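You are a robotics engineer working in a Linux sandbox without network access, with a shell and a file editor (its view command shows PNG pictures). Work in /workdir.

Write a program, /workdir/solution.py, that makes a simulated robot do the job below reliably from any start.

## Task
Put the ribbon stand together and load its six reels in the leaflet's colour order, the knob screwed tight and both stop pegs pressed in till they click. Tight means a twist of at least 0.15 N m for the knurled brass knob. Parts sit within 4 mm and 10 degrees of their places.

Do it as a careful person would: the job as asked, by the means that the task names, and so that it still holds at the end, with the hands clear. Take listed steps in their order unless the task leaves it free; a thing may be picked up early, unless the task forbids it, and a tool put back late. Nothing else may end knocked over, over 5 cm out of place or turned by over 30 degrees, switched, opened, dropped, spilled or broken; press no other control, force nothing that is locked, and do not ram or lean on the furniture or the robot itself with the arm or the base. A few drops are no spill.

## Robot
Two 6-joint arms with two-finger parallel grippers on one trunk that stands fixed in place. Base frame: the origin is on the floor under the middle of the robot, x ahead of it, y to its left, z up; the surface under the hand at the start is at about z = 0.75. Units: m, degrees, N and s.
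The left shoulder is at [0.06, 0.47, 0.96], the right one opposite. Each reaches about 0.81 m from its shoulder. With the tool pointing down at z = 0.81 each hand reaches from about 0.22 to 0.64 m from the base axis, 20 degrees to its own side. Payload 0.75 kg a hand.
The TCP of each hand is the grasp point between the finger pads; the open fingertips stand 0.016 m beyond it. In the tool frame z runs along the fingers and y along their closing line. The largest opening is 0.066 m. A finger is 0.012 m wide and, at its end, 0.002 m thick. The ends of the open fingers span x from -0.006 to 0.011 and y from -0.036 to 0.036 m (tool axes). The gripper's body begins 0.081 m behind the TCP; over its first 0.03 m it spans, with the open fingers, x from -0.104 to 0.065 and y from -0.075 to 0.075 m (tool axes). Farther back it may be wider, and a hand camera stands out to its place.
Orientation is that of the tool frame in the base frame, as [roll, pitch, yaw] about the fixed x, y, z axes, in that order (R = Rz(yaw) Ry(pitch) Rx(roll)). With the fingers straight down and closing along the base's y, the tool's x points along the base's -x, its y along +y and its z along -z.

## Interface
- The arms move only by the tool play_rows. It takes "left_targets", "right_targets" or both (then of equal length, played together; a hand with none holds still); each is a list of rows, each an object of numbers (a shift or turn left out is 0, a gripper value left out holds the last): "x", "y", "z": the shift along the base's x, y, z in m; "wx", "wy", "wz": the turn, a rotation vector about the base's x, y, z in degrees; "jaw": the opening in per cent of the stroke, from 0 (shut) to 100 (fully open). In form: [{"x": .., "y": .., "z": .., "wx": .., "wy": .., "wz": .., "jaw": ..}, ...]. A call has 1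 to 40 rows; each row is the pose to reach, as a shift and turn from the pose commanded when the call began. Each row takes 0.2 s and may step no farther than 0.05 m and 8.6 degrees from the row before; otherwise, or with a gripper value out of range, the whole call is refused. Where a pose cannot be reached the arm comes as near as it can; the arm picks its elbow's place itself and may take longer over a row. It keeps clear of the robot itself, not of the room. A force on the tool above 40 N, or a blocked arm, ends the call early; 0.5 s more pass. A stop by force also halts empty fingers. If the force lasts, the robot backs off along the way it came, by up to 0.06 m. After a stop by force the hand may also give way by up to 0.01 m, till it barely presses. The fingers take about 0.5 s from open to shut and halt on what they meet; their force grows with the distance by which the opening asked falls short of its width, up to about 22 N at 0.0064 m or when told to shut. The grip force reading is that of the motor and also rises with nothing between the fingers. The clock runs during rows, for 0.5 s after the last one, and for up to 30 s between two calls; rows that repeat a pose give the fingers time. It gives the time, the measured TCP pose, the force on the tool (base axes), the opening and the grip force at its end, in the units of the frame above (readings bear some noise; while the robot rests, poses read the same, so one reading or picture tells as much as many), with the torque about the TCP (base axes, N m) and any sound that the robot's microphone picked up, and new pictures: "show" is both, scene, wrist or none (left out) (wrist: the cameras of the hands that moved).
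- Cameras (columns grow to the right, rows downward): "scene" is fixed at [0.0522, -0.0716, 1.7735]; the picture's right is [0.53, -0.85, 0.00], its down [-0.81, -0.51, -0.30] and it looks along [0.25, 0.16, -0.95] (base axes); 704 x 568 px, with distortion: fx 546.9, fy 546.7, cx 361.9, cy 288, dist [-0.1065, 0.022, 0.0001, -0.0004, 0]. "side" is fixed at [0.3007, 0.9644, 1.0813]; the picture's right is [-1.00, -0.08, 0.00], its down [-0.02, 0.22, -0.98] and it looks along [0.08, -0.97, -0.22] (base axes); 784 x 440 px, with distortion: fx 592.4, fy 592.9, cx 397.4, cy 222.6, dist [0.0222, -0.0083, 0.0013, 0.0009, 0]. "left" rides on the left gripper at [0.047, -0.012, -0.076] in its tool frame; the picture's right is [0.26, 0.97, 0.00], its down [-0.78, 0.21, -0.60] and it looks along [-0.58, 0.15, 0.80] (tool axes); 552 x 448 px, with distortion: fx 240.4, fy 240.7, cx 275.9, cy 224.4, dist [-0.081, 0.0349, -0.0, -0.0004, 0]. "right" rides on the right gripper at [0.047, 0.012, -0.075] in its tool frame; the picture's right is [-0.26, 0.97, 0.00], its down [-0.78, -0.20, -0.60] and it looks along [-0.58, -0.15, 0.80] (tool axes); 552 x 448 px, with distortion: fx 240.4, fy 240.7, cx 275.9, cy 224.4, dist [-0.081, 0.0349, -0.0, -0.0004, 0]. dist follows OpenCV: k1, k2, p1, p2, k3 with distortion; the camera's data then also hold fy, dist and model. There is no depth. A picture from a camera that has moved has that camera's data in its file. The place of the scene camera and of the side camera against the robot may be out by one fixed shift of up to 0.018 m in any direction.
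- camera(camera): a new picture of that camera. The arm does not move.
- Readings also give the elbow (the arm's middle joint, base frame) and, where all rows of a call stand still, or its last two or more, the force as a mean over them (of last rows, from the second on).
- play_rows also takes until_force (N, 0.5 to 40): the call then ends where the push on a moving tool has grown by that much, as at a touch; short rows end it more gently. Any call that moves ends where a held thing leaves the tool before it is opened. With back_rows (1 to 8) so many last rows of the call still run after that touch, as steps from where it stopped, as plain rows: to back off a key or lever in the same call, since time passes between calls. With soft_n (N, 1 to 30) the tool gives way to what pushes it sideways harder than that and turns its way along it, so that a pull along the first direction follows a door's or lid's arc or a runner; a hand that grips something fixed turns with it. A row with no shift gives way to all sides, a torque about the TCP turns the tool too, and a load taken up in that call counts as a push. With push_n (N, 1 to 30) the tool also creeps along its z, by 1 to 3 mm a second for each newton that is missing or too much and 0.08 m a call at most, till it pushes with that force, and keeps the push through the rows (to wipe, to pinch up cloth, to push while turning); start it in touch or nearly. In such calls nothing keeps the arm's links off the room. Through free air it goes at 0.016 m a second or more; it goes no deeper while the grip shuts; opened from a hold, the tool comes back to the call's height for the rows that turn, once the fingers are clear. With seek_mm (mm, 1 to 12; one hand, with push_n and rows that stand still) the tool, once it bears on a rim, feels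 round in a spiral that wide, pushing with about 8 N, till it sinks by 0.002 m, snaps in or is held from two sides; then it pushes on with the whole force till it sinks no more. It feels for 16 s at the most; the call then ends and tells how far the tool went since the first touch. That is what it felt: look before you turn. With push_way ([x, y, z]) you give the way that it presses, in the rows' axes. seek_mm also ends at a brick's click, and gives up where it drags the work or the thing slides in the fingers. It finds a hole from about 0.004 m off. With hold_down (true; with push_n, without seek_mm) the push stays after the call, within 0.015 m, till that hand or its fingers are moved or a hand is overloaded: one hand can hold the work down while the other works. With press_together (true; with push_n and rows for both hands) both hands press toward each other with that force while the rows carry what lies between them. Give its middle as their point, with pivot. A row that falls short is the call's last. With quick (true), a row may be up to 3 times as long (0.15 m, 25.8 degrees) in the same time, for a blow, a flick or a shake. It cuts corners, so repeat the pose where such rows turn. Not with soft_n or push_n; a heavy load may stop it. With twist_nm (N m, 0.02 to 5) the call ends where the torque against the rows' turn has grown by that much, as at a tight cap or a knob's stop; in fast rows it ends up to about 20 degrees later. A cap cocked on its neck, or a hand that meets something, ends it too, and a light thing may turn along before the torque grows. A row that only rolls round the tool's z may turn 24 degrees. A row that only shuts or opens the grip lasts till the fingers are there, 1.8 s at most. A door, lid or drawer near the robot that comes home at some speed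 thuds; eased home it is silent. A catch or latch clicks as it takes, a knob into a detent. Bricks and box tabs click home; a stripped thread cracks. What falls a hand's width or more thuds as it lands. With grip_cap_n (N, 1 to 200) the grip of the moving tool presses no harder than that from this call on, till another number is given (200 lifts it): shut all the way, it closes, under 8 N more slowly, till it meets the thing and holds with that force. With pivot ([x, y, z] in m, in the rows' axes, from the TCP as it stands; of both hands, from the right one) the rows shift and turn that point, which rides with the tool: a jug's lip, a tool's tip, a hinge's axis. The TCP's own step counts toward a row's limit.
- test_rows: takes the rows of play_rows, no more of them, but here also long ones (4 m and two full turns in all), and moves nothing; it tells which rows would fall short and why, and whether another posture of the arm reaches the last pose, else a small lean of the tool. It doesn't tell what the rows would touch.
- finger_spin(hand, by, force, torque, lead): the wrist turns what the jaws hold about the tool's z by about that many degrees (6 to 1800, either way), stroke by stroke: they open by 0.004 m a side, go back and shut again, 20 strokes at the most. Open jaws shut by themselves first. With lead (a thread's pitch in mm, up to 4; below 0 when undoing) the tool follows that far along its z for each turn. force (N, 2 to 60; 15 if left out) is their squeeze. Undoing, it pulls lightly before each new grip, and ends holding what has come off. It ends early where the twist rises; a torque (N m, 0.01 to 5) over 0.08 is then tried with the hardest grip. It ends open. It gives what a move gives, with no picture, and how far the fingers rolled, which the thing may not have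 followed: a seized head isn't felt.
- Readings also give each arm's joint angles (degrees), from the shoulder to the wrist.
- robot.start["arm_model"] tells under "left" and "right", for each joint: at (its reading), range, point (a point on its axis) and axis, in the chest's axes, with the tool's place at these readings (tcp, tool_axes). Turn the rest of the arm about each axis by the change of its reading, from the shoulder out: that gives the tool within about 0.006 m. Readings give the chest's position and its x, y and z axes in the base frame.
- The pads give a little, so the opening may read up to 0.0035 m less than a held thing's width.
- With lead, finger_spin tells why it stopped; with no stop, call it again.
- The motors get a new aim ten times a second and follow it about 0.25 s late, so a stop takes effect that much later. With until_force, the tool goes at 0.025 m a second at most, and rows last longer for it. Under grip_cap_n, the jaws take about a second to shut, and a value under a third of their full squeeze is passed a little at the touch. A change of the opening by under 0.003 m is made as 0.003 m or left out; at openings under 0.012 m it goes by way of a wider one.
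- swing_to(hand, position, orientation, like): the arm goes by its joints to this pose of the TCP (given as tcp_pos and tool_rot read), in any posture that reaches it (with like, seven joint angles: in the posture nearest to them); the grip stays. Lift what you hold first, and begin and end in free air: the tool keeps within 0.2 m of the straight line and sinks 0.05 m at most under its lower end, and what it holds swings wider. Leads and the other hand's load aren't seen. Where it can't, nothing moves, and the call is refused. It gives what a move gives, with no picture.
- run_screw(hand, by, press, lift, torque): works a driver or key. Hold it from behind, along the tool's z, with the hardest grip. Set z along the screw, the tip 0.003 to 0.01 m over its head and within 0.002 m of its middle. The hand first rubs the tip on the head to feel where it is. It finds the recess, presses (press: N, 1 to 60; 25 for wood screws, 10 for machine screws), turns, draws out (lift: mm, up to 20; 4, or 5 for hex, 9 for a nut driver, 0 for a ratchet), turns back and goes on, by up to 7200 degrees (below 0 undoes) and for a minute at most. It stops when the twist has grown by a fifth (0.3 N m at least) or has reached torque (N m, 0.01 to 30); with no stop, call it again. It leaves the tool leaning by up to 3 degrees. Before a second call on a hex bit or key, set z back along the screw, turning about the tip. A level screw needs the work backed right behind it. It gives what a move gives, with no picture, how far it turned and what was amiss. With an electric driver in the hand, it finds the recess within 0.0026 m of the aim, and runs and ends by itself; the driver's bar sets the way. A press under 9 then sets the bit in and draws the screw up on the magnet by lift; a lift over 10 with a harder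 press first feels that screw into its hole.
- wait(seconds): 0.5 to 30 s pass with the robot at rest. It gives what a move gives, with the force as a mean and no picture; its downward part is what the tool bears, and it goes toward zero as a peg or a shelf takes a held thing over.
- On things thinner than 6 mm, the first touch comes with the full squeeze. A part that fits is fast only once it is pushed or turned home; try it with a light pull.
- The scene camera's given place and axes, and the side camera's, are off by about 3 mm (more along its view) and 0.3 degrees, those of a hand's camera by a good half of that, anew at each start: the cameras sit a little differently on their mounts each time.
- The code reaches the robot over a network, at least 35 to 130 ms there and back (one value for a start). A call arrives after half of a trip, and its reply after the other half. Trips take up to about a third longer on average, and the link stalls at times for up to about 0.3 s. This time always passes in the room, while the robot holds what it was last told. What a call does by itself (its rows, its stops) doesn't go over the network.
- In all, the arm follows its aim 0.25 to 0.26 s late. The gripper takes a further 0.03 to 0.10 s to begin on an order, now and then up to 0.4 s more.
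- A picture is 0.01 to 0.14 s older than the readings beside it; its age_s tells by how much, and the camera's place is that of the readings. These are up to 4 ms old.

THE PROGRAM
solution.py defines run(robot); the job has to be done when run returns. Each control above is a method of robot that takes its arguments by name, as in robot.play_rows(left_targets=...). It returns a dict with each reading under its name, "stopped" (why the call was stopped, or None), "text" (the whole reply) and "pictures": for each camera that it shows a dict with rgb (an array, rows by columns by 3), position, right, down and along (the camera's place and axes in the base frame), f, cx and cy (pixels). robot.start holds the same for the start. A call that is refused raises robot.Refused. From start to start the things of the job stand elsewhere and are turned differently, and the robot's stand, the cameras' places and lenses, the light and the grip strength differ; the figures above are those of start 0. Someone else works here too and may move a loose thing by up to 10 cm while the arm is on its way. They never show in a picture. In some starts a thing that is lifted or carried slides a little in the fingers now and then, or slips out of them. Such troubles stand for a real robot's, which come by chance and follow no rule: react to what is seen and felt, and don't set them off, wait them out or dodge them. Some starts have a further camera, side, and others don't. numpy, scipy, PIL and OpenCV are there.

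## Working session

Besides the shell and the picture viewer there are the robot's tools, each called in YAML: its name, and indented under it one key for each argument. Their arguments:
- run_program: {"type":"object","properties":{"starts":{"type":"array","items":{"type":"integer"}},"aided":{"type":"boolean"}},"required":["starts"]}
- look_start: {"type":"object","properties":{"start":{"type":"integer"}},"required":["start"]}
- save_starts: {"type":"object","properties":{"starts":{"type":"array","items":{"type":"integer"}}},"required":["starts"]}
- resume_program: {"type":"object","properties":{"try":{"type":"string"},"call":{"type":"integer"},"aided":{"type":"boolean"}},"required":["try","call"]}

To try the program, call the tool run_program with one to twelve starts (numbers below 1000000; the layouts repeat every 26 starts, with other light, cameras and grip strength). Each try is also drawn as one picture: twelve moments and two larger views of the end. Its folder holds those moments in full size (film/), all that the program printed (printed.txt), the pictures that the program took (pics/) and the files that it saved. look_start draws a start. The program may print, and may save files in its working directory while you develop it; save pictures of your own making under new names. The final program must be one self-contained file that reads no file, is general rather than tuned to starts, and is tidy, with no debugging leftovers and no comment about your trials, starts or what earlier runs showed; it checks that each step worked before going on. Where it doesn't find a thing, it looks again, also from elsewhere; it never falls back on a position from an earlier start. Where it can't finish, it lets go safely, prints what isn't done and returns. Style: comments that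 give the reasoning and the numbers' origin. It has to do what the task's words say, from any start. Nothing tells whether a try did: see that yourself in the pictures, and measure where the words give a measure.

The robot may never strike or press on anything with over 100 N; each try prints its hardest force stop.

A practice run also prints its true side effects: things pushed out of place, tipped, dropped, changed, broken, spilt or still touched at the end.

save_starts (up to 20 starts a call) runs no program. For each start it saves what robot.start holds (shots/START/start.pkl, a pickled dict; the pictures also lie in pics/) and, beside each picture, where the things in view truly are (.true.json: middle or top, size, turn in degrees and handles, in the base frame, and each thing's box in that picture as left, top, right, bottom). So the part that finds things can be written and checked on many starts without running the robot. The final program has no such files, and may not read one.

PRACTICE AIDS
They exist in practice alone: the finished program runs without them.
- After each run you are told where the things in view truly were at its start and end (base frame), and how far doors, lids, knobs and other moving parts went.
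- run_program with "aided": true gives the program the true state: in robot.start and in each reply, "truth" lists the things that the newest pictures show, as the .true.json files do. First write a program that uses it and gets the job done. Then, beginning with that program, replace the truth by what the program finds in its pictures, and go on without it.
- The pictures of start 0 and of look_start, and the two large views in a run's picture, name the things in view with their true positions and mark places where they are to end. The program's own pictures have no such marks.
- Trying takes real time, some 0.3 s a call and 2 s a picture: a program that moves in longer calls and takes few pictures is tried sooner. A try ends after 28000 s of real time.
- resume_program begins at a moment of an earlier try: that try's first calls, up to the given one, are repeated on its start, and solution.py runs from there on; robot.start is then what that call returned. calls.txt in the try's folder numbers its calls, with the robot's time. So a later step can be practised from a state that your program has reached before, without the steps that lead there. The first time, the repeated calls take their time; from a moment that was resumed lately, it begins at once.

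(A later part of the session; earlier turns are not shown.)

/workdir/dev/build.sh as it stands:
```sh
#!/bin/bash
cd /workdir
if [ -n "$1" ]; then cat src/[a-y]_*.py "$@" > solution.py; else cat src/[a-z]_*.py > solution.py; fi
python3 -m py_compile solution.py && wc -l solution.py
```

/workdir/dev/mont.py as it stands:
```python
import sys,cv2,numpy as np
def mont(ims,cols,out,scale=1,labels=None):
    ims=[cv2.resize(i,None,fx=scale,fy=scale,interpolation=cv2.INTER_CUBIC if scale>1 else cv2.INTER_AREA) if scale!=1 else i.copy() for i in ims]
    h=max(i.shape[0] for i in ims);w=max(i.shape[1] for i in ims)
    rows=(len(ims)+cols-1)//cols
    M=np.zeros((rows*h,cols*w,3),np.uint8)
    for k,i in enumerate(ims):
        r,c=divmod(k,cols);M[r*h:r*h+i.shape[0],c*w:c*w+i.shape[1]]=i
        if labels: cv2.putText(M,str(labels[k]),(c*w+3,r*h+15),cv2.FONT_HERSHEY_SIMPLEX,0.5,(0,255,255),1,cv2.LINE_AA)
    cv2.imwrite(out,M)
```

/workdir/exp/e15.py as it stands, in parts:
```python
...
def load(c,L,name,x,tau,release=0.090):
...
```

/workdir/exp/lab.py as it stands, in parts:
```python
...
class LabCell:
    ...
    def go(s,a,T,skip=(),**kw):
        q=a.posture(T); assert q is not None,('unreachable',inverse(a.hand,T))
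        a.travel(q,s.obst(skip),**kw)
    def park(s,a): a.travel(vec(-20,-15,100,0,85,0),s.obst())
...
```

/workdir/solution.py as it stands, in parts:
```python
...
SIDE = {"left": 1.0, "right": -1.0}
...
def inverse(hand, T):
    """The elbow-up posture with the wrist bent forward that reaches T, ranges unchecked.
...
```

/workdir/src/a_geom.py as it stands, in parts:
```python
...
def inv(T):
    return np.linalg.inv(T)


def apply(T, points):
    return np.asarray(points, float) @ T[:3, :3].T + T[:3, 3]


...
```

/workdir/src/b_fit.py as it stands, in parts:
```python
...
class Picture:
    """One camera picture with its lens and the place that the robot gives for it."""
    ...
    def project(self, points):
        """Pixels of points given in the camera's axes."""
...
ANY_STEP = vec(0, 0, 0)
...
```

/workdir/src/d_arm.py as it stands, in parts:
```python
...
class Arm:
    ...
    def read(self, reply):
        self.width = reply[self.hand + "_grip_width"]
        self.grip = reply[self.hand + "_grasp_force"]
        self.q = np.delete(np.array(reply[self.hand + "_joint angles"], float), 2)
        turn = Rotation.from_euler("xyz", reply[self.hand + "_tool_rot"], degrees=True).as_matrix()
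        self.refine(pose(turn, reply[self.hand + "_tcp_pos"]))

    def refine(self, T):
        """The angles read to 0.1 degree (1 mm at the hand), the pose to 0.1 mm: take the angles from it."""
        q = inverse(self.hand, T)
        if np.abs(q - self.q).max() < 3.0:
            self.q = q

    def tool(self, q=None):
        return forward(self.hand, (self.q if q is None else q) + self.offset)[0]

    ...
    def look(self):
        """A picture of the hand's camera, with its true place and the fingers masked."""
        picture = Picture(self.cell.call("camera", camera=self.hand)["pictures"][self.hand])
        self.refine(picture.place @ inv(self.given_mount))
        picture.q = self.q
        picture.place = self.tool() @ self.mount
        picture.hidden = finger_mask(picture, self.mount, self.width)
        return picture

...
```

resume_program:
  try: "026_start24"
  call: 561
  aided: true

```text
start 24: the program ran to its end; ended at 436 s after 30 calls; force stops 0; side effects: none; picture: runs/028_start24/film.png
truly, at the start (base frame, m): ribbon stand base middle [0.498, 0.205, 0.82], turned 81.0 degrees; cross bar middle [0.264, 0.002, 0.758], turned -93.0 degrees; purple ribbon reel middle [0.366, 0.127, 0.762], turned -115.0 degrees; blue ribbon reel middle [0.56, 0.431, 0.762], turned -168.0 degrees; green ribbon reel middle [0.366, -0.107, 0.762], turned 96.0 degrees; yellow ribbon reel middle [0.328, 0.359, 0.762], turned 79.0 degrees; pink ribbon reel middle [0.545, -0.023, 0.762], turned -25.0 degrees; red ribbon reel middle [0.528, -0.123, 0.762], turned 174.0 degrees; knurled brass knob middle [0.413, 0.062, 0.758], turned -6.0 degrees; stop peg middle [0.47, 0.021, 0.756], turned 102.0 degrees; stop peg middle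 [0.438, -0.095, 0.756], turned 15.0 degrees; peg block middle [0.35, 0.025, 0.758], turned -90.0 degrees; spacer strip middle [0.37, -0.35, 0.754], turned -88.0 degrees; purple album page middle [0.545, -0.34, 0.77], turned -89.0 degrees; spacer strip middle [0.37, -0.403, 0.754], turned -91.0 degrees; spacer strip middle [0.37, -0.456, 0.754], turned -89.0 degrees
truly, at the end (base frame, m): ribbon stand base middle [0.496, 0.205, 0.82], turned 74.0 degrees; cross bar middle [0.496, 0.205, 0.873], turned -106.0 degrees; purple ribbon reel middle [0.366, 0.127, 0.762], turned -115.0 degrees; blue ribbon reel middle [0.56, 0.431, 0.762], turned -168.0 degrees; green ribbon reel middle [0.366, -0.107, 0.762], turned 96.0 degrees; yellow ribbon reel middle [0.504, 0.232, 0.872], turned -16.0 degrees; pink ribbon reel middle [0.545, -0.023, 0.762], turned -25.0 degrees; red ribbon reel middle [0.528, -0.123, 0.762], turned 174.0 degrees; knurled brass knob middle [0.496, 0.205, 0.889], turned -5.0 degrees; stop peg middle [0.525, 0.305, 0.881], turned 71.0 degrees; stop peg middle [0.438, -0.095, 0.756], turned 15.0 degrees; ribbon stand leaflet middle [0.705, 0.155, 0.883], turned -89.0 degrees; teal t-shirt middle [0.412, 0.552, 0.772], its own corners (two of the hem, then the upper outer ends) [[0.361, 0.545, 0.755], [0.38, 0.554, 0.752], [0.45, 0.495, 0.751], [0.328, 0.63, 0.751]], the middle of its top edge [0.46, 0.597, 0.752], 23% lying open; album back board middle [0.37, -0.65, 0.788], turned -90.0 degrees; spacer strip middle [0.37, -0.509, 0.754], turned -92.0 degrees; spacer strip middle [0.37, -0.456, 0.754], turned -89.0 degrees
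look diff [ 0.  -0.1  0. ]
wait diff [-0.  -0.   0.1]
ribbon stand b [0.496, 0.205, 0.82] y75 t0 [0.75, 0.891] stop peg [0.523, 0.306, 0.89] y72 t1 [0.876, 0.904] stop peg [0.438, -0.095, 0.756] y15 t90 [0.75, 0.763]
4 422.7 moved [ 0.32  0.11 -1.2 ] F [-8.1, 1.5, 8.2] [-0.13, 0.2, -0.23] 0.0112
ribbon stand b [0.496, 0.205, 0.82] y75 t0 [0.75, 0.891] stop peg [0.523, 0.306, 0.889] y71 t2 [0.875, 0.903] stop peg [0.438, -0.095, 0.756] y15 t90 [0.75, 0.763]
8 424.9 moved [ 0.78  0.13 -4.02] F [-7.4, 1.5, 10.9] [-0.19, 0.31, -0.32] 0.0115
ribbon stand b [0.496, 0.205, 0.821] y75 t0 [0.75, 0.891] stop peg [0.524, 0.306, 0.886] y71 t2 [0.872, 0.9] stop peg [0.438, -0.095, 0.756] y15 t90 [0.75, 0.763]
12 427.2 moved [ 1.52  0.17 -5.11] F [-6.7, 4.1, 14.8] [-0.17, 0.31, -0.31] 0.0115
ribbon stand b [0.496, 0.205, 0.821] y75 t0 [0.75, 0.891] stop peg [0.524, 0.305, 0.885] y71 t2 [0.871, 0.899] stop peg [0.438, -0.095, 0.756] y15 t90 [0.75, 0.763]
  [11 play_rows] None ['heard: snap']
16 429.5 moved [ 2.27 -0.37 -9.73] F [-12.3, 3.0, 18.8] [-0.1, 0.26, -0.17] 0.0115
ribbon stand b [0.496, 0.205, 0.821] y75 t0 [0.75, 0.892] stop peg [0.525, 0.305, 0.881] y71 t2 [0.867, 0.895] stop peg [0.438, -0.095, 0.756] y15 t90 [0.75, 0.763]
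20 431.8 moved [  2.51  -0.64 -11.03] F [-10.9, 4.6, 20.9] [-0.25, 0.37, -0.29] 0.0115
ribbon stand b [0.497, 0.205, 0.821] y75 t0 [0.75, 0.892] stop peg [0.525, 0.305, 0.881] y71 t2 [0.867, 0.895] stop peg [0.438, -0.095, 0.756] y15 t90 [0.75, 0.763]
relaxed [  1.62  -0.66 -10.94]
ribbon stand b [0.496, 0.205, 0.82] y74 t0 [0.75, 0.891] stop peg [0.525, 0.305, 0.881] y71 t1 [0.867, 0.895] stop peg [0.438, -0.095, 0.756] y15 t90 [0.75, 0.763]
ribbon stand b [0.496, 0.205, 0.82] y74 t0 [0.75, 0.891] stop peg [0.525, 0.305, 0.881] y71 t1 [0.867, 0.895] stop peg [0.438, -0.095, 0.756] y15 t90 [0.75, 0.763]
```

```bash
cd /workdir
python3 dev/layouts.py && cat shots/0/pics/000_scene.true.json | head -c 1500
```

```text
{"time_s": 0.0, "things": [{"name": "ribbon stand base", "centre": [0.495, 0.116, 0.82], "size": [0.2, 0.1, 0.141], "yaw": 77.0, "tilt": 0, "foot_top_z": [0.75, 0.891], "box": [348, 178, 453, 267]}, {"name": "cross bar", "centre": [0.269, 0.06, 0.758], "size": [0.226, 0.02, 0.016], "yaw": -83.0, "tilt": 0, "foot_top_z": [0.75, 0.766], "box": [310, 297, 419, 350]}, {"name": "purple ribbon reel", "centre": [0.266, 0.238, 0.762], "size": [0.054, 0.054, 0.024], "yaw": 24.0, "tilt": 0, "foot_top_z": [0.75, 0.774], "box": [272, 262, 300, 292]}, {"name": "blue ribbon reel", "centre": [0.328, 0.352, 0.762], "size": [0.054, 0.054, 0.024], "yaw": -144.0, "tilt": 0, "foot_top_z": [0.75, 0.774], "box": [243, 209, 272, 238]}, {"name": "green ribbon reel", "centre": [0.439, -0.048, 0.762], "size": [0.054, 0.054, 0.024], "yaw": 98.0, "tilt": 0, "foot_top_z": [0.75, 0.774], "box": [443, 265, 472, 295]}, {"name": "yellow ribbon reel", "centre": [0.426, 0.286, 0.762], "size": [0.054, 0.054, 0.024], "yaw": 48.0, "tilt": 0, "foot_top_z": [0.75, 0.774]}, {"name": "pink ribbon reel",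 "centre": [0.285, -0.155, 0.762], "size": [0.054, 0.054, 0.024], "yaw": -135.0, "tilt": 0, "foot_top_z": [0.75, 0.774], "box": [451, 360, 483, 391]}, {"name": "red ribbon reel", "centre": [0.614, -0.18, 0.762], "size": [0.054, 0.054, 0.024], "yaw": -173.0, "tilt": 0, "foot_top_z": [0.75, 0.774], "box": [540, 229, 569, 258]}, {"name": "knurled brass knob", "centre": [0.338, -0.075, 0.758], "size": [0.023, 0.023, 0.017]
```

View /workdir/v/a.png

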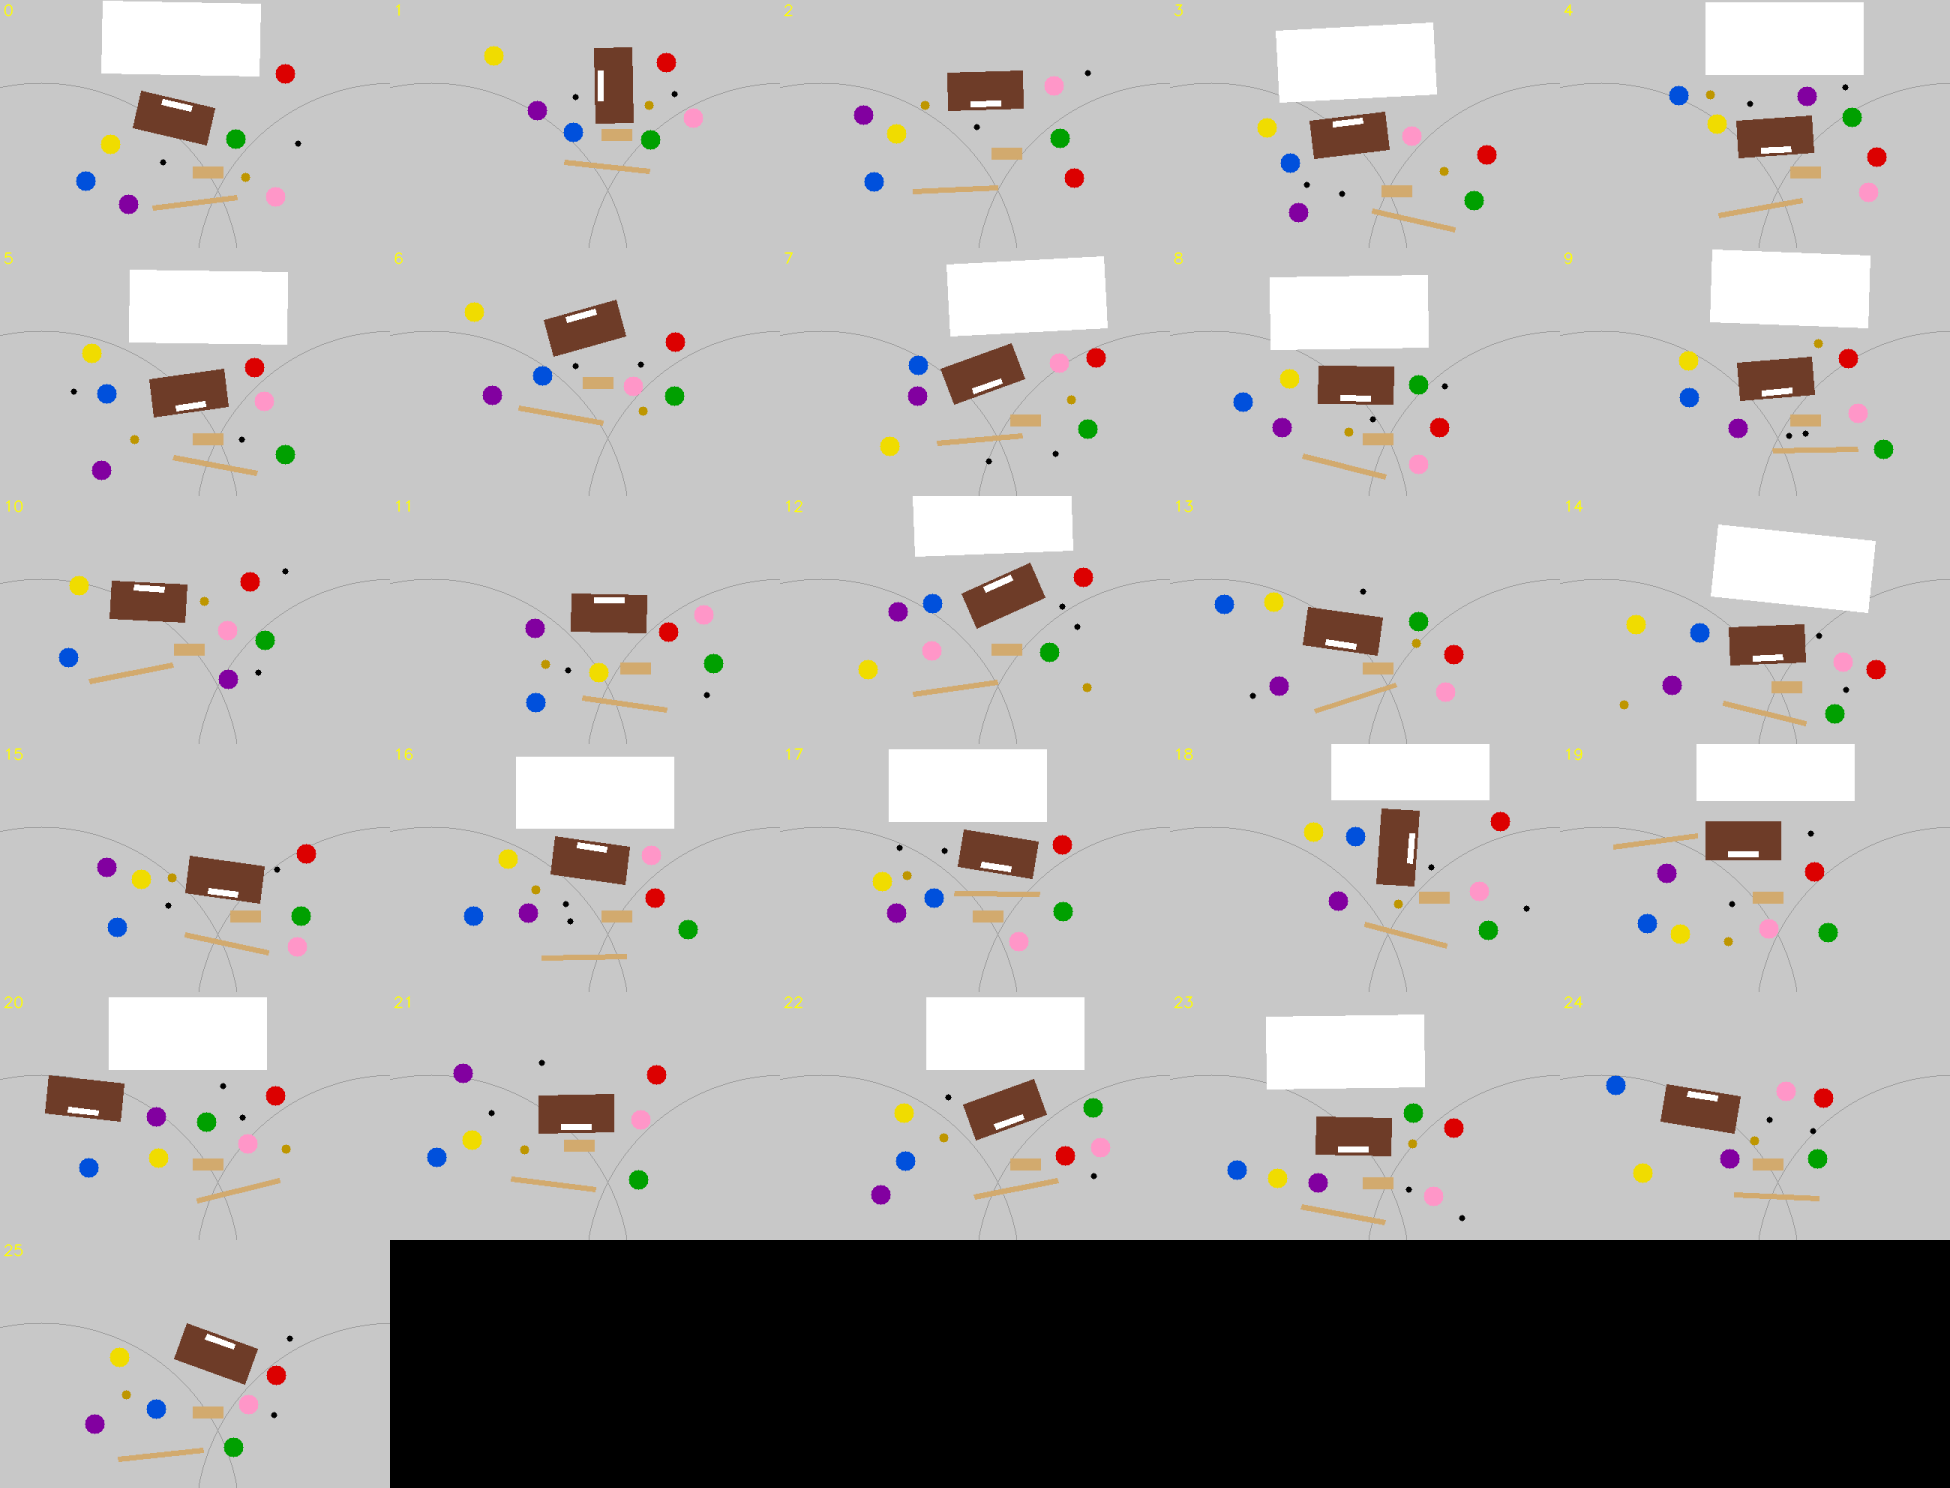

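```bash
cd /workdir && python3 - <<'E'
import sys; sys.path.insert(0,'dev')
from lib import *
ims=[]
for k in range(26):
    s=pickle.load(open(f'shots/{k}/start.pkl','rb')); P=Picture(s['pictures']['scene'])
    xs,ys=np.meshgrid(np.arange(1.05,0.05,-0.0033),np.arange(0.75,-0.55,-0.0033),indexing='ij')
    px=P.project(apply(inv(P.place),np.stack([xs,ys,xs*0+.76],-1))).astype(np.float32)
    ims.append(cv2.remap(P.rgb,px[...,0],px[...,1],cv2.INTER_LINEAR,borderValue=(255,0,255))[...,::-1].astype(np.uint8))
    print(k,P.place[:3,3].round(2),P.rgb.shape[:2],round(P.f),'side' in s['pictures'],s['pictures']['left']['rgb'].shape[:2],round(s['pictures']['left']['f']),end=' | ')
mont(ims,5,'v/a.png',1,list(range(26)))
E
```

```text
0 [ 0.05 -0.07  1.77] (568, 704) 547 True (448, 552) 240 | 1 [ 0.57 -0.01  1.74] (568, 704) 668 True (448, 552) 240 | 2 [ 0.23 -0.15  1.72] (568, 704) 582 True (448, 552) 240 | 3 [-0.07  0.09  2.07] (568, 704) 701 True (448, 552) 240 | 4 [0.45 0.03 1.75] (568, 704) 489 True (448, 552) 240 | 5 [-0.01  0.23  1.71] (568, 704) 514 True (448, 552) 240 | 6 [0.16 0.22 1.72] (568, 704) 656 True (448, 552) 240 | 7 [ 0.68 -0.06  1.71] (568, 704) 701 True (448, 552) 240 | 8 [0.09 0.13 1.74] (568, 704) 620 True (448, 552) 240 | 9 [0.04 0.15 2.03] (568, 704) 701 True (448, 552) 240 | 10 [-0.05  0.22  2.09] (568, 704) 701 True (448, 552) 240 | 11 [ 0.69 -0.25  2.  ] (568, 704) 701 True (448, 552) 240 | 12 [0.19 0.34 1.76] (568, 704) 592 True (448, 552) 240 | 13 [-0.02  0.14  2.09] (568, 704) 701 True (448, 552) 240 | 14 [0.5  0.33 1.77] (568, 704) 591 True (448, 552) 240 | 15 [0.01 0.36 2.06] (568, 704) 701 True (448, 552) 240 | 16 [-0.09  0.22  1.99] (568, 704) 701 True (448, 552) 240 | 17 [ 0.08 -0.13  1.73] (568, 704) 595 True (448, 552) 240 | 18 [ 0.4  -0.29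  1.74] (568, 704) 637 True (448, 552) 240 | 19 [0.23 0.13 1.81] (568, 704) 538 True (448, 552) 240 | 20 [-0.03  0.28  2.06] (568, 704) 701 True (448, 552) 240 | 21 [0.7  0.28 1.74] (568, 704) 618 True (448, 552) 240 | 22 [0.51 0.08 1.77] (568, 704) 603 True (448, 552) 240 | 23 [0.32 0.26 2.12] (568, 704) 701 True (448, 552) 240 | 24 [0.67 0.28 1.7 ] (568, 704) 671 True (448, 552) 240 | 25 [0.58 0.09 1.74] (568, 704) 677 True (448, 552) 240 | 
```

View /workdir/v/a.png

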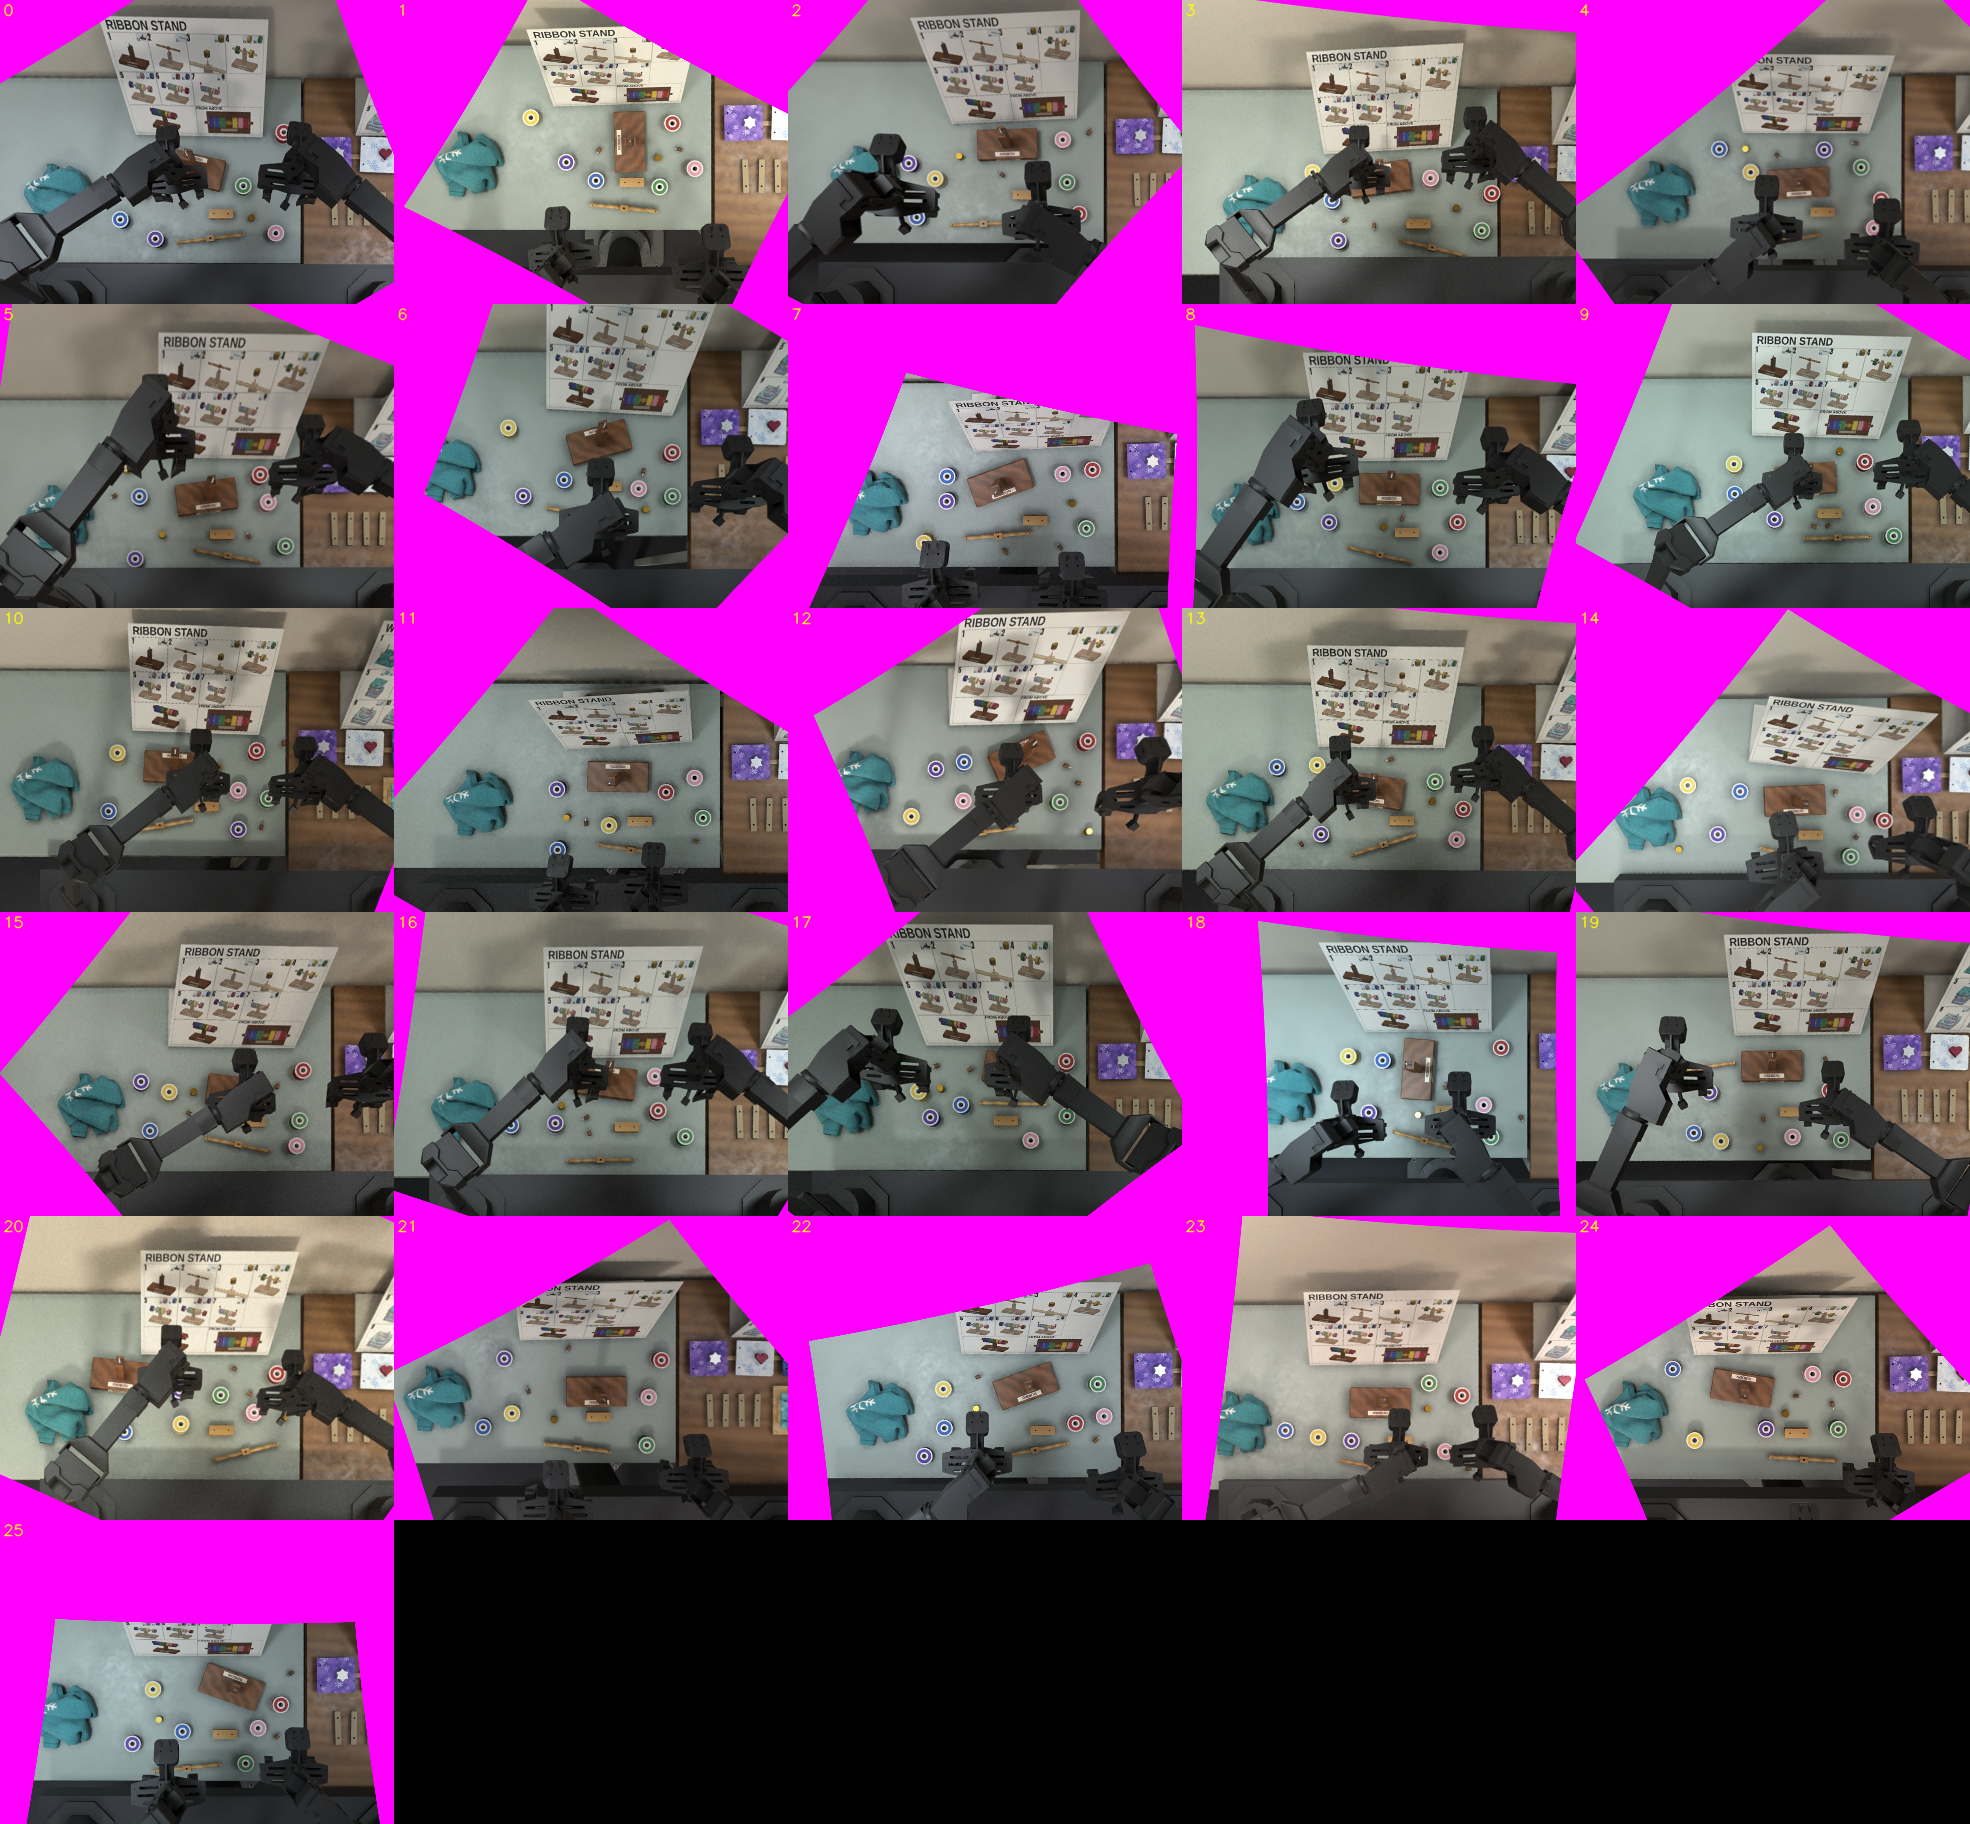

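```bash
cd /workdir && python3 - <<'E'
p='src/d_arm.py'; s=open(p).read()
s=s.replace('''        self.refine(picture.place @ inv(self.given_mount))
''','')
open(p,'w').write(s)
E
cat > exp/e20.py <<'E'
def job(c,L,R):
    c.W={}; out={'start':c.robot.start,'views':[]}
    c.park(L); c.park(R); out['scene']=c.robot.camera(camera='scene')
    for a in (L,R):
        s=SIDE[a.hand]
        for (x,y,z),yaw,tilt,td in (((.30,.30,.96),-25,0,0),((.27,.08,.95),0,25,-30),((.47,.18,.97),-165,0,0),((.45,.28,.96),-100,30,-90),((.42,.20,.96),90,55,-90)):
            T=tool((x,s*y,z),s*yaw,tilt,s*td); c.go(a,T); r=c.robot.camera(camera=a.hand)
            out['views'].append((a.hand,a.q.copy(),a.width,r['pictures'][a.hand],r['truth']))
        c.park(a)
    out['scene2']=c.robot.camera(camera='scene')
    pickle.dump(out,open('survey.pkl','wb'))
E
dev/build.sh exp/lab.py exp/e20.py; python3 - <<'E'
exec(open('/workdir/solution.py').read())
for (x,y,z),yaw,tilt,td in (((.30,.30,.96),-25,0,0),((.27,.08,.95),0,25,-30),((.47,.18,.97),-165,0,0),((.45,.28,.96),-100,30,-90),((.42,.20,.96),90,55,-90)):
    print(inverse('left',tool((x,y,z),yaw,tilt,td)))
E
```

```text
988 solution.py
[ 35.31  -8.73 119.33  -0.    69.4   10.31]
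[ 68.53   7.48 105.77 -20.55  48.58  79.74]
[  35.27   30.32   63.3    -0.     86.38 -129.73]
[ 12.99  11.95  99.14  32.41  65.38 -99.89]
[ 16.43  12.81 110.47  65.85  59.44  68.62]
```

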